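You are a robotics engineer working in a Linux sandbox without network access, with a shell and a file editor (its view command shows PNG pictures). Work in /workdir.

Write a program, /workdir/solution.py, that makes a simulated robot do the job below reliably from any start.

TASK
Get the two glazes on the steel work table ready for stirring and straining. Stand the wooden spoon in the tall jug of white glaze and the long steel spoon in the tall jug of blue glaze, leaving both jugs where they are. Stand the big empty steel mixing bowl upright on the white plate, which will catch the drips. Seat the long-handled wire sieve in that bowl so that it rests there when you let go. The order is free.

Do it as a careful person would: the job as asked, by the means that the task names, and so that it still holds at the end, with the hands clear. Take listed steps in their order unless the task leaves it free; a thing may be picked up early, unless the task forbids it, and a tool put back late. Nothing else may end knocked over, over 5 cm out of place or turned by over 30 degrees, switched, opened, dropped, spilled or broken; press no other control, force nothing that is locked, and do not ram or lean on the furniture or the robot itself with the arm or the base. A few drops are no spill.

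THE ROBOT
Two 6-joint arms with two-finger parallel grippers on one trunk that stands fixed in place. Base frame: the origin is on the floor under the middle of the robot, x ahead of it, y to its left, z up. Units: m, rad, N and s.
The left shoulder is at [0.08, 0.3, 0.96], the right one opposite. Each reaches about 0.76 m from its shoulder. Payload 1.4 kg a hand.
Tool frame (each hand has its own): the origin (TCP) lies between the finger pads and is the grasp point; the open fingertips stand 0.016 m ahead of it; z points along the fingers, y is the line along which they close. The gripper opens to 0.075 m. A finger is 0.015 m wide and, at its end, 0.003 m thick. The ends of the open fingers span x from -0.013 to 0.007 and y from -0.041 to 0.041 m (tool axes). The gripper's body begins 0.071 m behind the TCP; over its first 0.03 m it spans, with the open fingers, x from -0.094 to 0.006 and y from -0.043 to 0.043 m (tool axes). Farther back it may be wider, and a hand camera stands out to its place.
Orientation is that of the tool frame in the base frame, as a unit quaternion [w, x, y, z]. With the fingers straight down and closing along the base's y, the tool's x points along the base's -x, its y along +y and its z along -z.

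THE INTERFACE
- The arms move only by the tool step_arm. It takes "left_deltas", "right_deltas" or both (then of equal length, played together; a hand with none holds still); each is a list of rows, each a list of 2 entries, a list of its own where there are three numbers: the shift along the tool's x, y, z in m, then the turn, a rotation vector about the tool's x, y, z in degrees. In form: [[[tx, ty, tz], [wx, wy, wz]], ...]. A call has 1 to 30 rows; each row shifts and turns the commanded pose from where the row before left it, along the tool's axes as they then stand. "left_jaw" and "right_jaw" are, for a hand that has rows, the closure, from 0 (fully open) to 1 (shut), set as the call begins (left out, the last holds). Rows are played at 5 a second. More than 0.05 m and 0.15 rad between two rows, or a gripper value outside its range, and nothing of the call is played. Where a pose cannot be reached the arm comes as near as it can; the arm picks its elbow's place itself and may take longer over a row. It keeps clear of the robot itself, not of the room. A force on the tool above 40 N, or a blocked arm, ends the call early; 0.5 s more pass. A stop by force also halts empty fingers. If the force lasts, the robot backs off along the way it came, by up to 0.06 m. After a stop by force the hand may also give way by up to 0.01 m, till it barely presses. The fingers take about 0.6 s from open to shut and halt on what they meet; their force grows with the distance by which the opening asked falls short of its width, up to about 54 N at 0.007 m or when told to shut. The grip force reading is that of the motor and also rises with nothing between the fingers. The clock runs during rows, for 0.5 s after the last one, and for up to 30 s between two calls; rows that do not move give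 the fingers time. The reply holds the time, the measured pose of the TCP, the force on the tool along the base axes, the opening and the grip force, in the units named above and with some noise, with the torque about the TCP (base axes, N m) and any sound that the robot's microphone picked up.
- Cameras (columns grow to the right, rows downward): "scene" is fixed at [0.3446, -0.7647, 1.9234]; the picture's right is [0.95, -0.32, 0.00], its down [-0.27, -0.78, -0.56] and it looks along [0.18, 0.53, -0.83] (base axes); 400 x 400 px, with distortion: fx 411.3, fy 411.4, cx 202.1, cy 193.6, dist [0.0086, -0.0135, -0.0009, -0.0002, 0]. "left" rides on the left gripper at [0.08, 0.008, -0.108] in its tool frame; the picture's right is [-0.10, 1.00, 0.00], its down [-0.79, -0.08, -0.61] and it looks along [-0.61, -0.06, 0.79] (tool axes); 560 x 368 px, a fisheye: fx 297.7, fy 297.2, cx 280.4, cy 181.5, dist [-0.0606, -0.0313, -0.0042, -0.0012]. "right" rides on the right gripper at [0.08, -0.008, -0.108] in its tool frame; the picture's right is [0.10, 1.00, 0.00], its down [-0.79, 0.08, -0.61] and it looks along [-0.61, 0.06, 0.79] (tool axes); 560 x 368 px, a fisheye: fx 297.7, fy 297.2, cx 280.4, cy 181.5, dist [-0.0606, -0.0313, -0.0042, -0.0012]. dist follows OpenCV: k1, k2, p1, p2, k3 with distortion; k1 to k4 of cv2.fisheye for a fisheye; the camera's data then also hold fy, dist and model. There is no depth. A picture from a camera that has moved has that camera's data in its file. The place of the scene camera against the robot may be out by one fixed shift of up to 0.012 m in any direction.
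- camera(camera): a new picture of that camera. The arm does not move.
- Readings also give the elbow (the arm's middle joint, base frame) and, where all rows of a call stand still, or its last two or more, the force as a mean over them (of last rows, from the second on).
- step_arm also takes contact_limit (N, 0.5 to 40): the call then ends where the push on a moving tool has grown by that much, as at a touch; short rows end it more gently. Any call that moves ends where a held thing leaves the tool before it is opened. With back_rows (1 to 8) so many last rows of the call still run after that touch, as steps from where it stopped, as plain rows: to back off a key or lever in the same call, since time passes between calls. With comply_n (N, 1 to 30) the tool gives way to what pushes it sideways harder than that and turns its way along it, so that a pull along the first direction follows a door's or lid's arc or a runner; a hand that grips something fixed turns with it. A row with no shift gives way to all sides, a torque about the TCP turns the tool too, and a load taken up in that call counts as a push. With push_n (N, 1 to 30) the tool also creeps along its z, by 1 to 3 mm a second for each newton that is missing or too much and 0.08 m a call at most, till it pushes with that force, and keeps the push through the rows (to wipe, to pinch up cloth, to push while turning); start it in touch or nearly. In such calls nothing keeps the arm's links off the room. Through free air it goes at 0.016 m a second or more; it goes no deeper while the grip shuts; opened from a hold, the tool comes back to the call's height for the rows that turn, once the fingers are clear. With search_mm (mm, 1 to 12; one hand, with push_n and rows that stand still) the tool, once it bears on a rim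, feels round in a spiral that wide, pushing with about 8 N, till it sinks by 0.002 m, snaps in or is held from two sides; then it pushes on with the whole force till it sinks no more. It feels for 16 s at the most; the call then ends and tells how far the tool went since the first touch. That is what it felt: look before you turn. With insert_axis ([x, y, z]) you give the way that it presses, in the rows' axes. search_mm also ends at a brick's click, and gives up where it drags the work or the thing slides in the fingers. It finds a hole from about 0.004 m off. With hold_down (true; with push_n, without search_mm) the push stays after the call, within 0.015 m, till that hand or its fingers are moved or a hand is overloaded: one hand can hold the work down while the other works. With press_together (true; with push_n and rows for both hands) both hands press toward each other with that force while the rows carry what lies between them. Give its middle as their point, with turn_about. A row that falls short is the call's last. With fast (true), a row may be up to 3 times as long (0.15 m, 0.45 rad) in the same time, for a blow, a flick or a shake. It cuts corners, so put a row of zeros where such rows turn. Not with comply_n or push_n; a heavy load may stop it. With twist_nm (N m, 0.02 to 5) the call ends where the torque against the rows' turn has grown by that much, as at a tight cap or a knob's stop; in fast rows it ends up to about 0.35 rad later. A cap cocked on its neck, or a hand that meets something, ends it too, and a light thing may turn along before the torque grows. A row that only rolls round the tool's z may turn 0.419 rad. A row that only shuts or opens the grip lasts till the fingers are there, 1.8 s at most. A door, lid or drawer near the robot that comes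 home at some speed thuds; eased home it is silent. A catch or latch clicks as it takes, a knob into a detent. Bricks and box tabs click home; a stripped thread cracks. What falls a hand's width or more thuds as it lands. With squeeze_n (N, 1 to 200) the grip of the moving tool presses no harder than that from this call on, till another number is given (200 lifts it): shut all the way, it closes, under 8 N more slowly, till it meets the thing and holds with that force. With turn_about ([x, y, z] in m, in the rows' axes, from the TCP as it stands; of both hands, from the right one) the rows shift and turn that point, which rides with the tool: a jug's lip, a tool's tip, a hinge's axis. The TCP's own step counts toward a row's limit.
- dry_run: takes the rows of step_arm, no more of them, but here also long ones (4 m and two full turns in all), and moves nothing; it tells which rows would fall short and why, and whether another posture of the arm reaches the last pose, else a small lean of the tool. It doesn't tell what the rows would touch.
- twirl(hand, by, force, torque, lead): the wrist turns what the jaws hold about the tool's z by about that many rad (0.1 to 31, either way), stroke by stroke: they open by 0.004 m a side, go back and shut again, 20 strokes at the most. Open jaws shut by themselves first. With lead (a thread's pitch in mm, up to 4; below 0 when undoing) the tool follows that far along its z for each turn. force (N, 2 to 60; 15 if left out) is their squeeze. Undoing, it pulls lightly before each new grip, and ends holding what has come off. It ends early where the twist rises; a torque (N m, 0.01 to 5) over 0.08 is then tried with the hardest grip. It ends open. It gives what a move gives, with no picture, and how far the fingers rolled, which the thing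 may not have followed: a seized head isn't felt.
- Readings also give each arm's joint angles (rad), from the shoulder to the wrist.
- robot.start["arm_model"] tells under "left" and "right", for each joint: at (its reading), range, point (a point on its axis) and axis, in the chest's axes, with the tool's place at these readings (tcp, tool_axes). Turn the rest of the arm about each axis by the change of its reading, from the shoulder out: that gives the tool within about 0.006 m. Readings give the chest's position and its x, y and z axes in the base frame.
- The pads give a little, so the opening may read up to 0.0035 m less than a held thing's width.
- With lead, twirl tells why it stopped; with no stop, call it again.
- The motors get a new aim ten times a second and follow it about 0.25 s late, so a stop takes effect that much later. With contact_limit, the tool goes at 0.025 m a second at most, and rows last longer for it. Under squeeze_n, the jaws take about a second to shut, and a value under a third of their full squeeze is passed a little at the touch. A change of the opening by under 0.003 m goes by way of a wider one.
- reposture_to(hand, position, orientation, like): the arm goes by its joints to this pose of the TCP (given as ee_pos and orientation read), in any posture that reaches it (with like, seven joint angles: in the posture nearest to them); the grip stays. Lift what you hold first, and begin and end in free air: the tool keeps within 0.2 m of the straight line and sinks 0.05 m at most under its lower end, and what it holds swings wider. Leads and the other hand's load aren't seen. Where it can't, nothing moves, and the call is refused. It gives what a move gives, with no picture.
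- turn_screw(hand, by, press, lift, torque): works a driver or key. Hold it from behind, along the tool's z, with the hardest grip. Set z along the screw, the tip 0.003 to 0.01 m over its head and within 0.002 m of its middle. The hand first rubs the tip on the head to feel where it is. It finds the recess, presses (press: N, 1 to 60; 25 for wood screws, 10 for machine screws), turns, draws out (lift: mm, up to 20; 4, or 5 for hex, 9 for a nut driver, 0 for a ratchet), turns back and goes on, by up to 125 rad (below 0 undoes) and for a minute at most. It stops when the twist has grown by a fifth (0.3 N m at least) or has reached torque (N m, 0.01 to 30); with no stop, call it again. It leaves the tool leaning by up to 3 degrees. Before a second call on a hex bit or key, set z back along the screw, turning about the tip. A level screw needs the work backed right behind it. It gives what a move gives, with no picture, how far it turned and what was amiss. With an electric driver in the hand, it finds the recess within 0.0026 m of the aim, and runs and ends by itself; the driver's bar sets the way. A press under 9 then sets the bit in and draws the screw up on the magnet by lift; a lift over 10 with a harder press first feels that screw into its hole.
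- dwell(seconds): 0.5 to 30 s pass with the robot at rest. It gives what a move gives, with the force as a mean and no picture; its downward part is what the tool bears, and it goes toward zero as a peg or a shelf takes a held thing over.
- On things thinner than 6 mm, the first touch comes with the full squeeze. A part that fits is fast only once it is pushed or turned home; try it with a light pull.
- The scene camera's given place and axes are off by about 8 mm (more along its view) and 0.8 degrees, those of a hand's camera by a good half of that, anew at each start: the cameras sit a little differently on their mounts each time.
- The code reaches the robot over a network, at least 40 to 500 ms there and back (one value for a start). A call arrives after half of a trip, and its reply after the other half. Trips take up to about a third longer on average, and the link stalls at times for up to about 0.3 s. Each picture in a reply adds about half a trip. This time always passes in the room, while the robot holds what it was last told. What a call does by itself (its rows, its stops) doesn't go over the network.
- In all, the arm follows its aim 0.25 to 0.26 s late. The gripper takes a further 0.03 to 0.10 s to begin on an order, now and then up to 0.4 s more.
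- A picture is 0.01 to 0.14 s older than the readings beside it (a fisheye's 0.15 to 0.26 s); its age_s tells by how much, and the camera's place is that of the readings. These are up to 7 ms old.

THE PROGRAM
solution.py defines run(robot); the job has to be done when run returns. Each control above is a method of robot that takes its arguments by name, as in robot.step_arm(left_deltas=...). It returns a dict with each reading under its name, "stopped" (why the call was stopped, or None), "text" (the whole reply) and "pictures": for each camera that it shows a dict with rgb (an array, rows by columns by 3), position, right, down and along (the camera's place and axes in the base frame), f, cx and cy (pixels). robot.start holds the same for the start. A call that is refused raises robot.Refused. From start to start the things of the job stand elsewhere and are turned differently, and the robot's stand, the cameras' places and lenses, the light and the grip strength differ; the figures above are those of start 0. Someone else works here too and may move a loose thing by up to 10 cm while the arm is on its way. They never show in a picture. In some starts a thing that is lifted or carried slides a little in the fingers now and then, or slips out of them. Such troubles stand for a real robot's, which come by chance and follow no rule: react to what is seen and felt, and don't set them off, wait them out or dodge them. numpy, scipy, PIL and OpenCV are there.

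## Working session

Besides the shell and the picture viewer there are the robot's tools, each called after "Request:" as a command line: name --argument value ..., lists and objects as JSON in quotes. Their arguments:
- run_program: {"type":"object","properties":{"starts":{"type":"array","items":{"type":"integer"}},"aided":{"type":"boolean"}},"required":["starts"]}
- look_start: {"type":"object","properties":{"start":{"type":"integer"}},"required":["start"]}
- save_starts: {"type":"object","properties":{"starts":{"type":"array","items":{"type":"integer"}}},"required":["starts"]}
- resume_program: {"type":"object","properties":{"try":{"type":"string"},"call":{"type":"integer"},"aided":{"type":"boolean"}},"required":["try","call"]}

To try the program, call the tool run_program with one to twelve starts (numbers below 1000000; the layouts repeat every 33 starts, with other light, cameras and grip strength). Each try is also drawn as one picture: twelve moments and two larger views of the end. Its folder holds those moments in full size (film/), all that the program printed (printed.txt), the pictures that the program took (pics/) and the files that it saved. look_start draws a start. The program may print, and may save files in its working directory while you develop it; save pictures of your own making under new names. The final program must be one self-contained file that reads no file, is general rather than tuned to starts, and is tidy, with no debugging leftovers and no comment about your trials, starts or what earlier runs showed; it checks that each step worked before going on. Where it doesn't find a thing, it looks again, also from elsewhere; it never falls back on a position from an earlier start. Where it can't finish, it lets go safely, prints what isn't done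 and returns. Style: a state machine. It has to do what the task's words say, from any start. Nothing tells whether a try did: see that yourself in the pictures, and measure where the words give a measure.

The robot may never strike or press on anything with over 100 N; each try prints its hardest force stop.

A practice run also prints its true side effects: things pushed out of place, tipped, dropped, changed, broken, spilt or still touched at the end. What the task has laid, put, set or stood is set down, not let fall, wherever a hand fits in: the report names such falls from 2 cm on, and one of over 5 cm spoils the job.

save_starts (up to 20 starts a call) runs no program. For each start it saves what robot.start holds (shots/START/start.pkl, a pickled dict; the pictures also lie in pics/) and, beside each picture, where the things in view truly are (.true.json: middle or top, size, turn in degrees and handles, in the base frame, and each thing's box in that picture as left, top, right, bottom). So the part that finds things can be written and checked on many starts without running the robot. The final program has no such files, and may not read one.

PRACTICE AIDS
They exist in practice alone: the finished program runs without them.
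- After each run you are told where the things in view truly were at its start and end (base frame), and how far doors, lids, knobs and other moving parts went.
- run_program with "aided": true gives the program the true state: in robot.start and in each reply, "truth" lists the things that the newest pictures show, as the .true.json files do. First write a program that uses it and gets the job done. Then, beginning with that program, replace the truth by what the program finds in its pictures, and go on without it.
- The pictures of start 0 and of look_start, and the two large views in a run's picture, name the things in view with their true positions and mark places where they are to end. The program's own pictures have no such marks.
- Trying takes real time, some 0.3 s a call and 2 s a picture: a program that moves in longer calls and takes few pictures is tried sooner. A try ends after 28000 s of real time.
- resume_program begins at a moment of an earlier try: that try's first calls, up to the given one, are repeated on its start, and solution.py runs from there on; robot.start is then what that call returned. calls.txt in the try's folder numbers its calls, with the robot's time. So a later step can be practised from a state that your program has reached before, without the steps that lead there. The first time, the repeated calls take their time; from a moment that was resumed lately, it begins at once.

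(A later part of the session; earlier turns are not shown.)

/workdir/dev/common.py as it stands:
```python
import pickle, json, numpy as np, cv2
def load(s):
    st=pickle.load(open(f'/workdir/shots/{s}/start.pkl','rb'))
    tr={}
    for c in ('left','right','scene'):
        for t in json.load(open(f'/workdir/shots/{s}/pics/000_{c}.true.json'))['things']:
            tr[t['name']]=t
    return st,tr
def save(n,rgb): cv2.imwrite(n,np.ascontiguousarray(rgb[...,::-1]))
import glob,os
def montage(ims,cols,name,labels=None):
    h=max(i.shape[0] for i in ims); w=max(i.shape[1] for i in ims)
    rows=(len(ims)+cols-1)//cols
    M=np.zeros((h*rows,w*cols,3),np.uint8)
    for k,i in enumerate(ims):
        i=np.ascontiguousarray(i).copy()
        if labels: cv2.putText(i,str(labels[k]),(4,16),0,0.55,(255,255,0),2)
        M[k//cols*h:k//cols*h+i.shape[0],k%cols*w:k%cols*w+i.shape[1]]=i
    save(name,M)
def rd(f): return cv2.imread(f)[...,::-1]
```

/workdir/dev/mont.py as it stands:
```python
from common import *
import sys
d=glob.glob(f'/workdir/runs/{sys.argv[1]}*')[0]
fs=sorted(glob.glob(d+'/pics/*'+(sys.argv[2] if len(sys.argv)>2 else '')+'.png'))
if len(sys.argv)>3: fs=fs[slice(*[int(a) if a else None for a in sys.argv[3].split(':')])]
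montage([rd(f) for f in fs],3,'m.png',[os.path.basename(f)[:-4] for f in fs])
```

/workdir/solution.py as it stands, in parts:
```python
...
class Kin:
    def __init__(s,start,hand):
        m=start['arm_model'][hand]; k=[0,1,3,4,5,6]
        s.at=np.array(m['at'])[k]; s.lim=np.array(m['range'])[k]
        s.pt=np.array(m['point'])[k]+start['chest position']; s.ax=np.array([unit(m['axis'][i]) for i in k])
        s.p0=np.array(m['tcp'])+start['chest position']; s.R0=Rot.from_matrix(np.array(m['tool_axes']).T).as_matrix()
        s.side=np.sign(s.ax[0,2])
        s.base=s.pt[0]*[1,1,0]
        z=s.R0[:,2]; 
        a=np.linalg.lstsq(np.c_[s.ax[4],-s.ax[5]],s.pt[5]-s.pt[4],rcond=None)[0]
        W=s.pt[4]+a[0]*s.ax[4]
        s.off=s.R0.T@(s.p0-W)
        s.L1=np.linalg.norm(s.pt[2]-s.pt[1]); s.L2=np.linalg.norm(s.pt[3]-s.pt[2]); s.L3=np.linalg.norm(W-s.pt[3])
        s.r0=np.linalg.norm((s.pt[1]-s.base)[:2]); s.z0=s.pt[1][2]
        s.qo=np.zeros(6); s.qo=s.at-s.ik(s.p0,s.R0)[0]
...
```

View /workdir/dev/m.png

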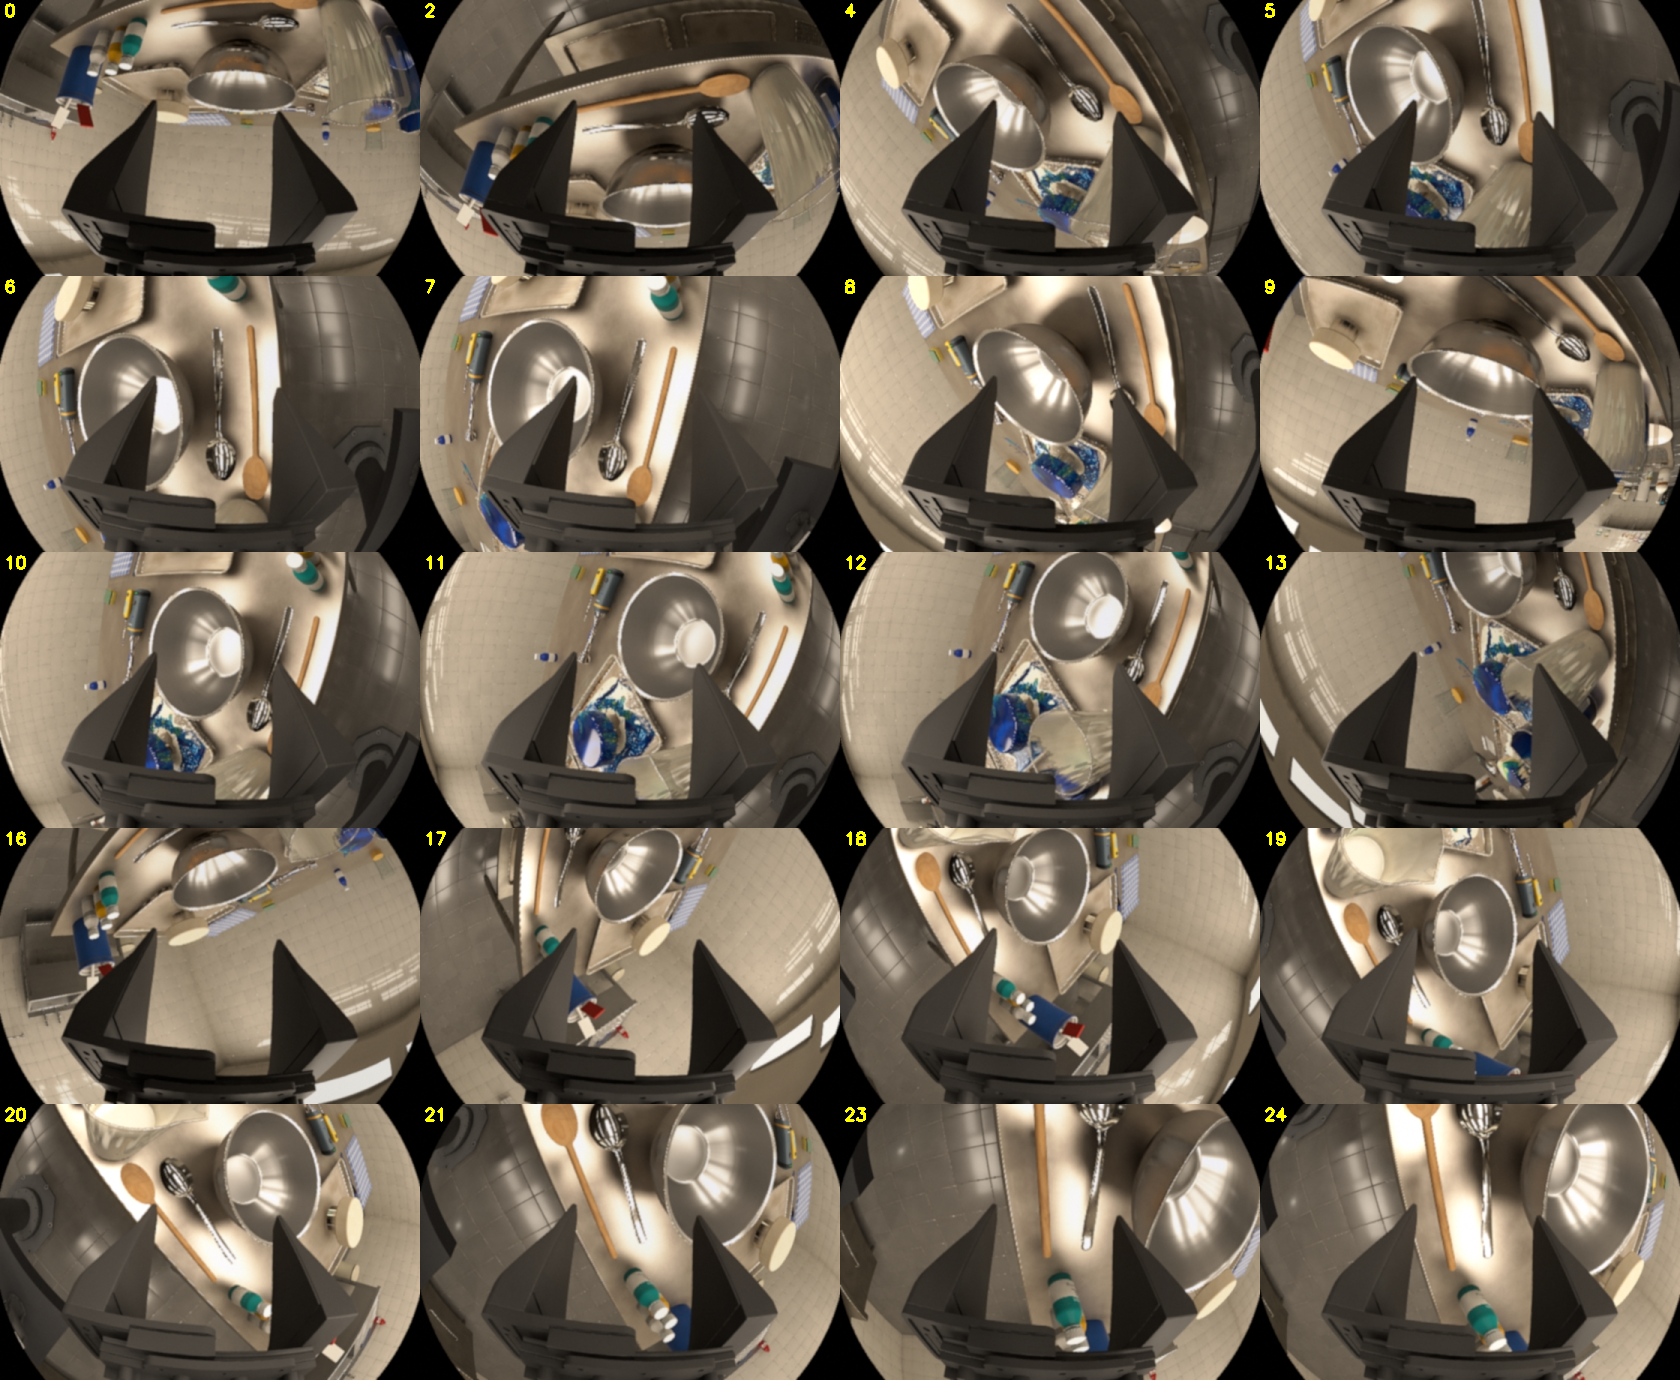

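```bash
cd /workdir/dev; cat > core.py <<'E'
import itertools

import cv2
import numpy as np
from scipy.spatial.transform import Rotation

UP = np.array([0.0, 0.0, 1.0])
TABLE = 0.90
OPEN = 0.075


def rot(vector):
    return Rotation.from_rotvec(vector).as_matrix()


def rotvec(matrix):
    return Rotation.from_matrix(matrix).as_rotvec()


def unit(v):
    return v / (np.linalg.norm(v, axis=-1, keepdims=True) + 1e-12)


def dot(a, b):
    return np.sum(a * b, axis=-1)


def heading(angle):
    angle = np.asarray(angle, float)
    return np.stack([np.cos(angle), np.sin(angle), np.zeros_like(angle)], -1)


def bearing(v):
    return np.arctan2(v[..., 1], v[..., 0])


def pose(position, axes):
    position, axes = np.asarray(position, float), np.asarray(axes, float)
    out = np.zeros(np.broadcast_shapes(position.shape[:-1], axes.shape[:-2]) + (4, 4))
    out[..., :3, :3], out[..., :3, 3], out[..., 3, 3] = axes, position, 1.0
    return out


def apply(frame, points):
    return points @ np.swapaxes(frame[..., :3, :3], -1, -2) + frame[..., None, :3, 3]


def shifted(frame, by):
    out = np.array(frame)
    out[..., :3, 3] += by
    return out


def blend(a, b, t):
    turn = rotvec(a[:3, :3].T @ b[:3, :3])
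    return pose(a[:3, 3] + np.outer(t, b[:3, 3] - a[:3, 3]), a[:3, :3] @ rot(np.outer(t, turn)))


def camera_pose(picture):
    axes = np.column_stack([picture["right"], picture["down"], picture["along"]])
    return pose(picture["position"], rot(rotvec(axes)))


class Kinematics:
    """A posture is (azimuth, lean, bend, wrist, swing, roll), shoulder to hand."""

    def __init__(self, start, hand):
        model, used = start["arm_model"][hand], [0, 1, 3, 4, 5, 6]
        points = np.array(model["point"])[used] + start["chest position"]
        axes = np.array(model["axis"])[used]
        self.home = pose(np.add(model["tcp"], start["chest position"]),
                         rot(rotvec(np.transpose(model["tool_axes"]))))
        along = np.linalg.lstsq(np.column_stack([axes[4], -axes[5]]), points[5] - points[4], rcond=None)[0]
        centre = points[4] + along[0] * axes[4]
        self.base = np.array([points[0, 0], points[0, 1], points[1, 2]])
        self.links = np.linalg.norm(np.diff([self.base, *points[1:4], centre], axis=0), axis=1)
        self.tool = self.home[:3, :3].T @ (self.home[:3, 3] - centre)
        side = np.sign(axes[0, 2])
        signs = np.array([side, 1, 1, 1, -side, side])
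        ends = (np.array(model["range"])[used].T - np.array(model["at"])[used]) * signs
        self.low, self.high = np.sort(ends, axis=0) + self.inverse(self.home)[0]

    @staticmethod
    def tool_axes(azimuth, pitch, swing, roll):
        out, pitch, swing, roll = heading(azimuth), *(np.asarray(a)[..., None] for a in (pitch, swing, roll))
        z = np.cos(swing) * (np.sin(pitch) * out - np.cos(pitch) * UP) + np.sin(swing) * np.cross(UP, out)
        x0 = -np.cos(pitch) * out - np.sin(pitch) * UP
        x = np.cos(roll) * x0 + np.sin(roll) * np.cross(z, x0)
        return np.stack([x, np.cross(z, x), z], -1)

    def joints(self, q):
        """Shoulder, elbow, wrist and the point where the hand swings."""
        out = heading(q[..., 0])[..., None, :]
        angles = np.cumsum(q[..., 1:4], -1)[..., None]
        steps = self.links[1:, None] * (np.sin(angles) * out + np.cos(angles) * UP)
        return self.base + np.cumsum(np.concatenate([self.links[0] * out, steps], -2), -2)

    def forward(self, q):
        axes = self.tool_axes(q[..., 0], np.pi - q[..., 1:4].sum(-1), q[..., 4], q[..., 5])
        return pose(self.joints(q)[..., 3, :] + axes @ self.tool, axes)

    def inverse(self, frame):
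        """The posture for a pose, and the reach that is left over (m)."""
        offset, upper, fore, short = self.links
        centre = frame[..., :3, 3] - frame[..., :3, :3] @ self.tool - self.base
        azimuth = bearing(centre)
        out, x, z = heading(azimuth), frame[..., :3, 0], frame[..., :3, 2]
        pitch = np.arctan2(dot(z, out), -z[..., 2])
        swing = np.arcsin(np.clip(dot(z, np.cross(UP, out)), -1, 1))
        ahead = dot(centre, out) - offset - short * np.sin(pitch)
        above = centre[..., 2] + short * np.cos(pitch)
        span = np.hypot(ahead, above)
        bend = np.arccos(np.clip((span ** 2 - upper ** 2 - fore ** 2) / (2 * upper * fore), -1, 1))
        lean = np.arctan2(ahead, above) - np.arctan2(fore * np.sin(bend), upper + fore * np.cos(bend))
        x0 = -np.cos(pitch)[..., None] * out - np.sin(pitch)[..., None] * UP
        roll = np.arctan2(dot(np.cross(x0, x), z), dot(x0, x))
        q = np.stack([azimuth, lean, bend, np.pi - pitch - lean - bend, swing, roll], -1)
        return q, upper + fore - span

    def aim(self, azimuth, radius, height, pitch, swing, roll):
        """The pose with the TCP at this place round the base; angles in degrees."""
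        azimuth, *angles = np.radians([azimuth, pitch, swing, roll])
        aside = (self.tool_axes(0.0, *angles) @ self.tool)[1]
        place = self.base * [1, 1, 0] + radius * heading(azimuth) + height * UP
        return pose(place, self.tool_axes(azimuth - np.arcsin(aside / radius), *angles))
E
cat > e4.py <<'E'
class Arm(Kinematics):
    def __init__(s,robot,h):
        super().__init__(robot.start,h); s.r=robot; s.h=h; s.cmd=s.home
    def go(s,T,jaw=None,line=False):
        q1,sl=s.inverse(T); q0,_=s.inverse(s.cmd)
        m=min((q1-s.low).min(),(s.high-q1).min())
        if m<0.02 or sl<0: print('UNREACH',q1,m,sl); return
        for n in range(1,200):
            t=np.linspace(0,1,n+1)
            P=blend(s.cmd,T,t) if line else s.forward(q0+np.outer(t,q1-q0))
            D=np.linalg.inv(P[:-1])@P[1:]; w=rotvec(D[:,:3,:3])
            if np.linalg.norm(D[:,:3,3],axis=1).max()<0.045 and np.linalg.norm(w,axis=1).max()<0.14: break
        rows=[[a.tolist(),np.degrees(b).tolist()] for a,b in zip(D[:,:3,3],w)]+[[[0,0,0],[0,0,0]]]
        for i in range(0,len(rows),30):
            k={s.h+'_deltas':rows[i:i+30]}
            if jaw is not None: k[s.h+'_jaw']=jaw
            r=s.r.step_arm(**k)
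        s.cmd=T
        if r['stopped'] or np.linalg.norm(T[:3,3]-r[s.h+'_ee_pos'])>0.012: print('BAD',r['text'])
        return r
def run(robot):
    L=Arm(robot,'left'); R=Arm(robot,'right')
    for A in (L,R):
        T=A.cmd.copy(); T[2,3]=max(T[2,3],1.0); A.go(T,line=True,jaw=0.95)
        A.go(A.aim(np.degrees(bearing(T[:3,3]-A.base)),0.26,1.2,50,0,0))
    robot.camera(camera='scene')
    for A,azs in ((R,(-32,-5,22,45)),(L,(30,0,-28))):
        for az in azs:
            if A.go(A.aim(az,0.41,1.28,62,-18,-110)): robot.camera(camera=A.h)
        if A.go(A.aim(azs[-1],0.30,1.22,50,0,0)): robot.camera(camera=A.h)
        for az in azs[::-1]:
            if A.go(A.aim(az,0.41,1.28,62,18,110)): robot.camera(camera=A.h)
        A.go(A.aim(azs[0],0.26,1.2,50,0,0))
E
cat > mk.sh <<'E'
#!/bin/bash
cd /workdir/dev
cat "$@" > ../solution.py
E
./mk.sh core.py e4.py; cat > t.py <<'E'
from core import *; from common import *
np.set_printoptions(precision=3,suppress=True,linewidth=200)
st,_=load(0)
for h in ('left','right'):
    K=Kinematics(st,h); print(K.links,K.tool,K.low,K.high,np.abs(K.forward(K.inverse(K.home)[0])-K.home).max())
    for a in [(0,0.41,1.28,62,-18,-110),(0,.3,1.22,50,0,0),(0,.26,1.2,50,0,0)]: print(K.inverse(K.aim(*a)))
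E
python3 t.py
```

```text
[0.02  0.264 0.252 0.074] [0.044 0.    0.166] [-3.019 -1.536 -0.205 -1.296 -1.536 -2.06 ] [2.583 2.059 2.815 1.776 1.536 2.059] 1.3183898417423734e-16
(array([ 0.223, -0.098,  1.046,  1.112, -0.314, -1.92 ]), np.float64(0.0689504527373555))
(array([-0.   , -0.168,  0.898,  1.539, -0.   ,  0.   ]), np.float64(0.051097661686583085))
(array([-0.   , -0.355,  1.127,  1.497,  0.   , -0.   ]), np.float64(0.07978729255989747))
[0.02  0.264 0.252 0.074] [ 0.044 -0.     0.166] [-2.583 -1.536 -0.205 -1.296 -1.536 -2.06 ] [3.019 2.06  2.814 1.776 1.536 2.059] 5.672545766444159e-16
(array([ 0.223, -0.098,  1.045,  1.112, -0.314, -1.92 ]), np.float64(0.06882358851026832))
(array([ 0.   , -0.167,  0.896,  1.54 ,  0.   , -0.   ]), np.float64(0.05094722689319847))
(array([ 0.   , -0.355,  1.126,  1.498,  0.   , -0.   ]), np.float64(0.07962937028715283))
```

Request:
run_program --starts '[0,1,7,11,27,32]'

```text
start 0: the program ran to its end; ended at 58 s after 39 calls; force stops 0; side effects: none; picture: runs/008_start0/film.png
truly, at the start (base frame, m): wooden spoon middle [0.46, -0.43, 0.908], turned 90.0 degrees; white glaze jug middle [0.482, -0.201, 1.002], turned -75.0 degrees; serving spoon middle [0.52, -0.45, 0.911], turned 90.0 degrees; blue glaze jug middle [0.492, -0.068, 1.0], turned 16.0 degrees; steel mixing bowl middle [0.65, -0.45, 0.962], turned 90.0 degrees; plate top [0.515, 0.16, 0.905], turned 90.0 degrees; sieve middle [0.479, 0.481, 0.946], turned 95.0 degrees; white plate middle [0.515, 0.16, 0.913], turned 90.0 degrees; teal gel colour middle [0.478, -0.647, 0.956], turned 85.0 degrees; large sponge crumb middle [0.492, 0.012, 0.904], turned 110.0 degrees; lid middle [0.478, -0.647, 1.008], turned 85.0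 degrees; egg yellow gel colour middle [0.49, -0.699, 0.956], turned 100.0 degrees; lid middle [0.49, -0.699, 1.008], turned 100.0 degrees; white gel colour middle [0.478, -0.751, 0.956], turned 115.0 degrees
truly, at the end (base frame, m): wooden spoon middle [0.46, -0.43, 0.908], turned 90.0 degrees; white glaze jug middle [0.482, -0.201, 1.002], turned -75.0 degrees; serving spoon middle [0.52, -0.45, 0.911], turned 90.0 degrees; blue glaze jug middle [0.492, -0.068, 1.0], turned 16.0 degrees; steel mixing bowl middle [0.65, -0.45, 0.962], turned 90.0 degrees; plate top [0.515, 0.16, 0.905], turned 90.0 degrees; sieve middle [0.479, 0.481, 0.946], turned 95.0 degrees; lid middle [0.478, -0.647, 1.008], turned 85.0 degrees; teal gel colour middle [0.478, -0.647, 0.956], turned 85.0 degrees; lid middle [0.49, -0.699, 1.008], turned 100.0 degrees; lid middle [0.478, -0.751, 1.008], turned 115.0 degrees; egg yellow gel colour middle [0.49, -0.699, 0.956], turned 100.0 degrees; white plate middle [0.515, 0.16, 0.913], turned 90.0 degrees; white gel colour middle [0.478, -0.751, 0.956], turned 115.0 degrees

start 1: the program ran to its end; ended at 63 s after 39 calls; force stops 0; side effects: none; picture: runs/008_start1/film.png
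truly, at the start (base frame, m): wooden spoon middle [0.51, -0.38, 0.908], turned 90.0 degrees; white glaze jug middle [0.532, -0.151, 1.002], turned -75.0 degrees; serving spoon middle [0.57, -0.4, 0.911], turned 90.0 degrees; blue glaze jug middle [0.542, -0.018, 1.0], turned 16.0 degrees; steel mixing bowl middle [0.7, -0.4, 0.962], turned 90.0 degrees; plate top [0.565, 0.21, 0.905], turned 90.0 degrees; sieve middle [0.484, 0.547, 0.946], turned 147.0 degrees; teal gel colour middle [0.528, -0.597, 0.956], turned 85.0 degrees; white plate middle [0.565, 0.21, 0.913], turned 90.0 degrees; egg yellow gel colour middle [0.54, -0.649, 0.956], turned 100.0 degrees; lid middle [0.528, -0.597, 1.008], turned 85.0 degrees; white gel colour middle [0.528, -0.701, 0.956], turned 115.0 degrees; lid middle [0.54, -0.649, 1.008], turned 100.0 degrees; lid middle [0.528, -0.701, 1.008], turned 115.0 degrees; large sponge crumb middle [0.542, 0.062, 0.904], turned 110.0 degrees; red rubber spatula middle [0.584, -0.817, 1.02], turned 101.0 degrees
truly, at the end (base frame, m): wooden spoon middle [0.51, -0.38, 0.908], turned 90.0 degrees; white glaze jug middle [0.532, -0.151, 1.002], turned -75.0 degrees; serving spoon middle [0.57, -0.4, 0.911], turned 90.0 degrees; blue glaze jug middle [0.542, -0.018, 1.0], turned 16.0 degrees; steel mixing bowl middle [0.7, -0.4, 0.962], turned 90.0 degrees; plate top [0.565, 0.21, 0.905], turned 90.0 degrees; sieve middle [0.484, 0.547, 0.946], turned 147.0 degrees; lid middle [0.528, -0.597, 1.008], turned 85.0 degrees; lid middle [0.54, -0.649, 1.008], turned 100.0 degrees; teal gel colour middle [0.528, -0.597, 0.956], turned 85.0 degrees; lid middle [0.528, -0.701, 1.008], turned 115.0 degrees; egg yellow gel colour middle [0.54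, -0.649, 0.956], turned 100.0 degrees; white gel colour middle [0.528, -0.701, 0.956], turned 115.0 degrees

start 7: the program ran to its end; ended at 61 s after 39 calls; force stops 0; side effects: none; picture: runs/008_start7/film.png
truly, at the start (base frame, m): wooden spoon middle [0.46, -0.43, 0.908], turned 90.0 degrees; white glaze jug middle [0.482, -0.201, 1.002], turned -75.0 degrees; griddle stand middle [-1.065, -0.272, 0.325], turned 90.0 degrees; serving spoon middle [0.52, -0.45, 0.911], turned 90.0 degrees; blue glaze jug middle [0.492, -0.068, 1.0], turned 16.0 degrees; steel mixing bowl middle [0.65, -0.45, 0.962], turned 90.0 degrees; plate top [0.515, 0.16, 0.905], turned 90.0 degrees; sieve middle [0.411, 0.509, 0.946], turned 175.0 degrees; white plate middle [0.515, 0.16, 0.913], turned 90.0 degrees; teal gel colour middle [0.478, -0.647, 0.956], turned 85.0 degrees; large sponge crumb middle [0.492, 0.012, 0.904], turned 110.0 degrees; lid middle [0.478, -0.647, 1.008], turned 85.0 degrees; egg yellow gel colour middle [0.49, -0.699, 0.956], turned 100.0 degrees; lid middle [0.49, -0.699, 1.008], turned 100.0 degrees; white gel colour middle [0.478, -0.751, 0.956], turned 115.0 degrees; lid middle [0.478, -0.751, 1.008], turned 115.0 degrees
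truly, at the end (base frame, m): wooden spoon middle [0.46, -0.43, 0.908], turned 90.0 degrees; white glaze jug middle [0.482, -0.201, 1.002], turned -75.0 degrees; griddle stand middle [-1.065, -0.272, 0.325], turned 90.0 degrees; serving spoon middle [0.52, -0.45, 0.911], turned 90.0 degrees; blue glaze jug middle [0.492, -0.068, 1.0], turned 16.0 degrees; steel mixing bowl middle [0.65, -0.45, 0.962], turned 90.0 degrees; sieve middle [0.411, 0.509, 0.946], turned 175.0 degrees; lid middle [0.478, -0.647, 1.008], turned 85.0 degrees; teal gel colour middle [0.478, -0.647, 0.956], turned 85.0 degrees; lid middle [0.49, -0.699, 1.008], turned 100.0 degrees; lid middle [0.478, -0.751, 1.008], turned 115.0 degrees; egg yellow gel colour middle [0.49, -0.699, 0.956], turned 100.0 degrees; white gel colour middle [0.478, -0.751, 0.956], turned 115.0 degrees

start 11: the program ran to its end; ended at 60 s after 39 calls; force stops 0; side effects: none; picture: runs/008_start11/film.png
truly, at the start (base frame, m): wooden spoon middle [0.46, -0.43, 0.908], turned 90.0 degrees; white glaze jug middle [0.482, -0.201, 1.002], turned -75.0 degrees; serving spoon middle [0.52, -0.45, 0.911], turned 90.0 degrees; blue glaze jug middle [0.492, -0.068, 1.0], turned 16.0 degrees; steel mixing bowl middle [0.65, -0.45, 0.962], turned 90.0 degrees; plate top [0.515, 0.16, 0.905], turned 90.0 degrees; sieve middle [0.521, 0.489, 0.946], turned -93.0 degrees; white plate middle [0.515, 0.16, 0.913], turned 90.0 degrees; teal gel colour middle [0.478, -0.647, 0.956], turned 85.0 degrees; large sponge crumb middle [0.492, 0.012, 0.904], turned 110.0 degrees; lid middle [0.478, -0.647, 1.008], turned 85.0 degrees; egg yellow gel colour middle [0.49, -0.699, 0.956], turned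 100.0 degrees; lid middle [0.49, -0.699, 1.008], turned 100.0 degrees; white gel colour middle [0.478, -0.751, 0.956], turned 115.0 degrees; lid middle [0.478, -0.751, 1.008], turned 115.0 degrees
truly, at the end (base frame, m): wooden spoon middle [0.46, -0.43, 0.908], turned 90.0 degrees; white glaze jug middle [0.482, -0.201, 1.002], turned -75.0 degrees; serving spoon middle [0.52, -0.45, 0.911], turned 90.0 degrees; blue glaze jug middle [0.492, -0.068, 1.0], turned 16.0 degrees; steel mixing bowl middle [0.65, -0.45, 0.962], turned 90.0 degrees; plate top [0.515, 0.16, 0.905], turned 90.0 degrees; sieve middle [0.521, 0.489, 0.946], turned -93.0 degrees; lid middle [0.478, -0.647, 1.008], turned 85.0 degrees; teal gel colour middle [0.478, -0.647, 0.956], turned 85.0 degrees; lid middle [0.49, -0.699, 1.008], turned 100.0 degrees; lid middle [0.478, -0.751, 1.008], turned 115.0 degrees; egg yellow gel colour middle [0.49, -0.699, 0.956], turned 100.0 degrees

start 27: the program ran to its end; ended at 58 s after 39 calls; force stops 0; side effects: none; picture: runs/008_start27/film.png
truly, at the start (base frame, m): wooden spoon middle [0.41, -0.48, 0.908], turned 90.0 degrees; white glaze jug middle [0.432, -0.251, 1.002], turned -75.0 degrees; griddle stand middle [-1.115, -0.322, 0.325], turned 90.0 degrees; serving spoon middle [0.667, -0.401, 0.911], turned -3.0 degrees; blue glaze jug middle [0.442, -0.118, 1.0], turned 16.0 degrees; steel mixing bowl middle [0.66, -0.531, 0.962], turned -3.0 degrees; plate top [0.465, 0.11, 0.905], turned 90.0 degrees; sieve middle [0.48, 0.44, 0.946], turned -180.0 degrees; teal gel colour middle [0.428, -0.697, 0.956], turned 85.0 degrees; white plate middle [0.465, 0.11, 0.913], turned 90.0 degrees; lid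 middle [0.428, -0.697, 1.008], turned 85.0 degrees; egg yellow gel colour middle [0.44, -0.749, 0.956], turned 100.0 degrees; white gel colour middle [0.428, -0.801, 0.956], turned 115.0 degrees; lid middle [0.44, -0.749, 1.008], turned 100.0 degrees; lid middle [0.428, -0.801, 1.008], turned 115.0 degrees; red rubber spatula middle [0.484, -0.917, 1.02], turned 101.0 degrees
truly, at the end (base frame, m): wooden spoon middle [0.41, -0.48, 0.908], turned 90.0 degrees; white glaze jug middle [0.432, -0.251, 1.002], turned -75.0 degrees; griddle stand middle [-1.115, -0.322, 0.325], turned 90.0 degrees; serving spoon middle [0.667, -0.401, 0.911], turned -3.0 degrees; blue glaze jug middle [0.442, -0.118, 1.0], turned 16.0 degrees; steel mixing bowl middle [0.66, -0.531, 0.962], turned -3.0 degrees; plate top [0.465, 0.11, 0.905], turned 90.0 degrees; sieve middle [0.48, 0.44, 0.946], turned -180.0 degrees; lid middle [0.428, -0.697, 1.008], turned 85.0 degrees; teal gel colour middle [0.428, -0.697, 0.956], turned 85.0 degrees; lid middle [0.44, -0.749, 1.008], turned 100.0 degrees; egg yellow gel colour middle [0.44, -0.749, 0.956], turned 100.0 degrees; lid middle [0.428, -0.801, 1.008], turned 115.0 degrees

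start 32: the program ran to its end; ended at 70 s after 38 calls; force stops 0; side effects: none; picture: runs/008_start32/film.png
truly, at the start (base frame, m): wooden spoon middle [0.41, -0.28, 0.908], turned 90.0 degrees; white glaze jug middle [0.432, -0.051, 1.002], turned -75.0 degrees; griddle stand middle [-1.115, -0.122, 0.325], turned 90.0 degrees; serving spoon middle [0.649, -0.202, 0.911], turned 2.0 degrees; blue glaze jug middle [0.442, 0.082, 1.0], turned 16.0 degrees; steel mixing bowl middle [0.654, -0.332, 0.962], turned 2.0 degrees; plate top [0.465, 0.31, 0.905], turned 90.0 degrees; sieve middle [0.48, 0.64, 0.946], turned -180.0 degrees; teal gel colour middle [0.428, -0.497, 0.956], turned 85.0 degrees; egg yellow gel colour middle [0.44, -0.549, 0.956], turned 100.0 degrees; lid middle [0.428, -0.497, 1.008], turned 85.0 degrees; white gel colour middle [0.428, -0.601, 0.956], turned 115.0 degrees; lid middle [0.44, -0.549, 1.008], turned 100.0 degrees; lid middle [0.428, -0.601, 1.008], turned 115.0 degrees; white plate middle [0.465, 0.31, 0.913], turned 90.0 degrees; red rubber spatula middle [0.484, -0.717, 1.02], turned 101.0 degrees
truly, at the end (base frame, m): wooden spoon middle [0.41, -0.28, 0.908], turned 90.0 degrees; white glaze jug middle [0.432, -0.051, 1.002], turned -75.0 degrees; griddle stand middle [-1.115, -0.122, 0.325], turned 90.0 degrees; serving spoon middle [0.649, -0.202, 0.911], turned 2.0 degrees; blue glaze jug middle [0.442, 0.082, 1.0], turned 16.0 degrees; steel mixing bowl middle [0.654, -0.332, 0.962], turned 2.0 degrees; plate top [0.465, 0.31, 0.905], turned 90.0 degrees; sieve middle [0.48, 0.64, 0.946], turned -180.0 degrees; lid middle [0.428, -0.497, 1.008], turned 85.0 degrees; lid middle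 [0.44, -0.549, 1.008], turned 100.0 degrees; lid middle [0.428, -0.601, 1.008], turned 115.0 degrees; teal gel colour middle [0.428, -0.497, 0.956], turned 85.0 degrees; egg yellow gel colour middle [0.44, -0.549, 0.956], turned 100.0 degrees; white gel colour middle [0.428, -0.601, 0.956], turned 115.0 degrees; white plate middle [0.465, 0.31, 0.913], turned 90.0 degrees; red rubber spatula middle [0.484, -0.717, 1.02], turned 101.0 degrees
UNREACH [0.63196527 0.02383268 1.34416962 1.77004676 0.01158286 0.6261854 ] 0.006280000000000063 0.11219408198210634
```

```bash
cd /workdir/dev; python3 mont.py 008_start27 t 2:17
```

```text
(no output)
```

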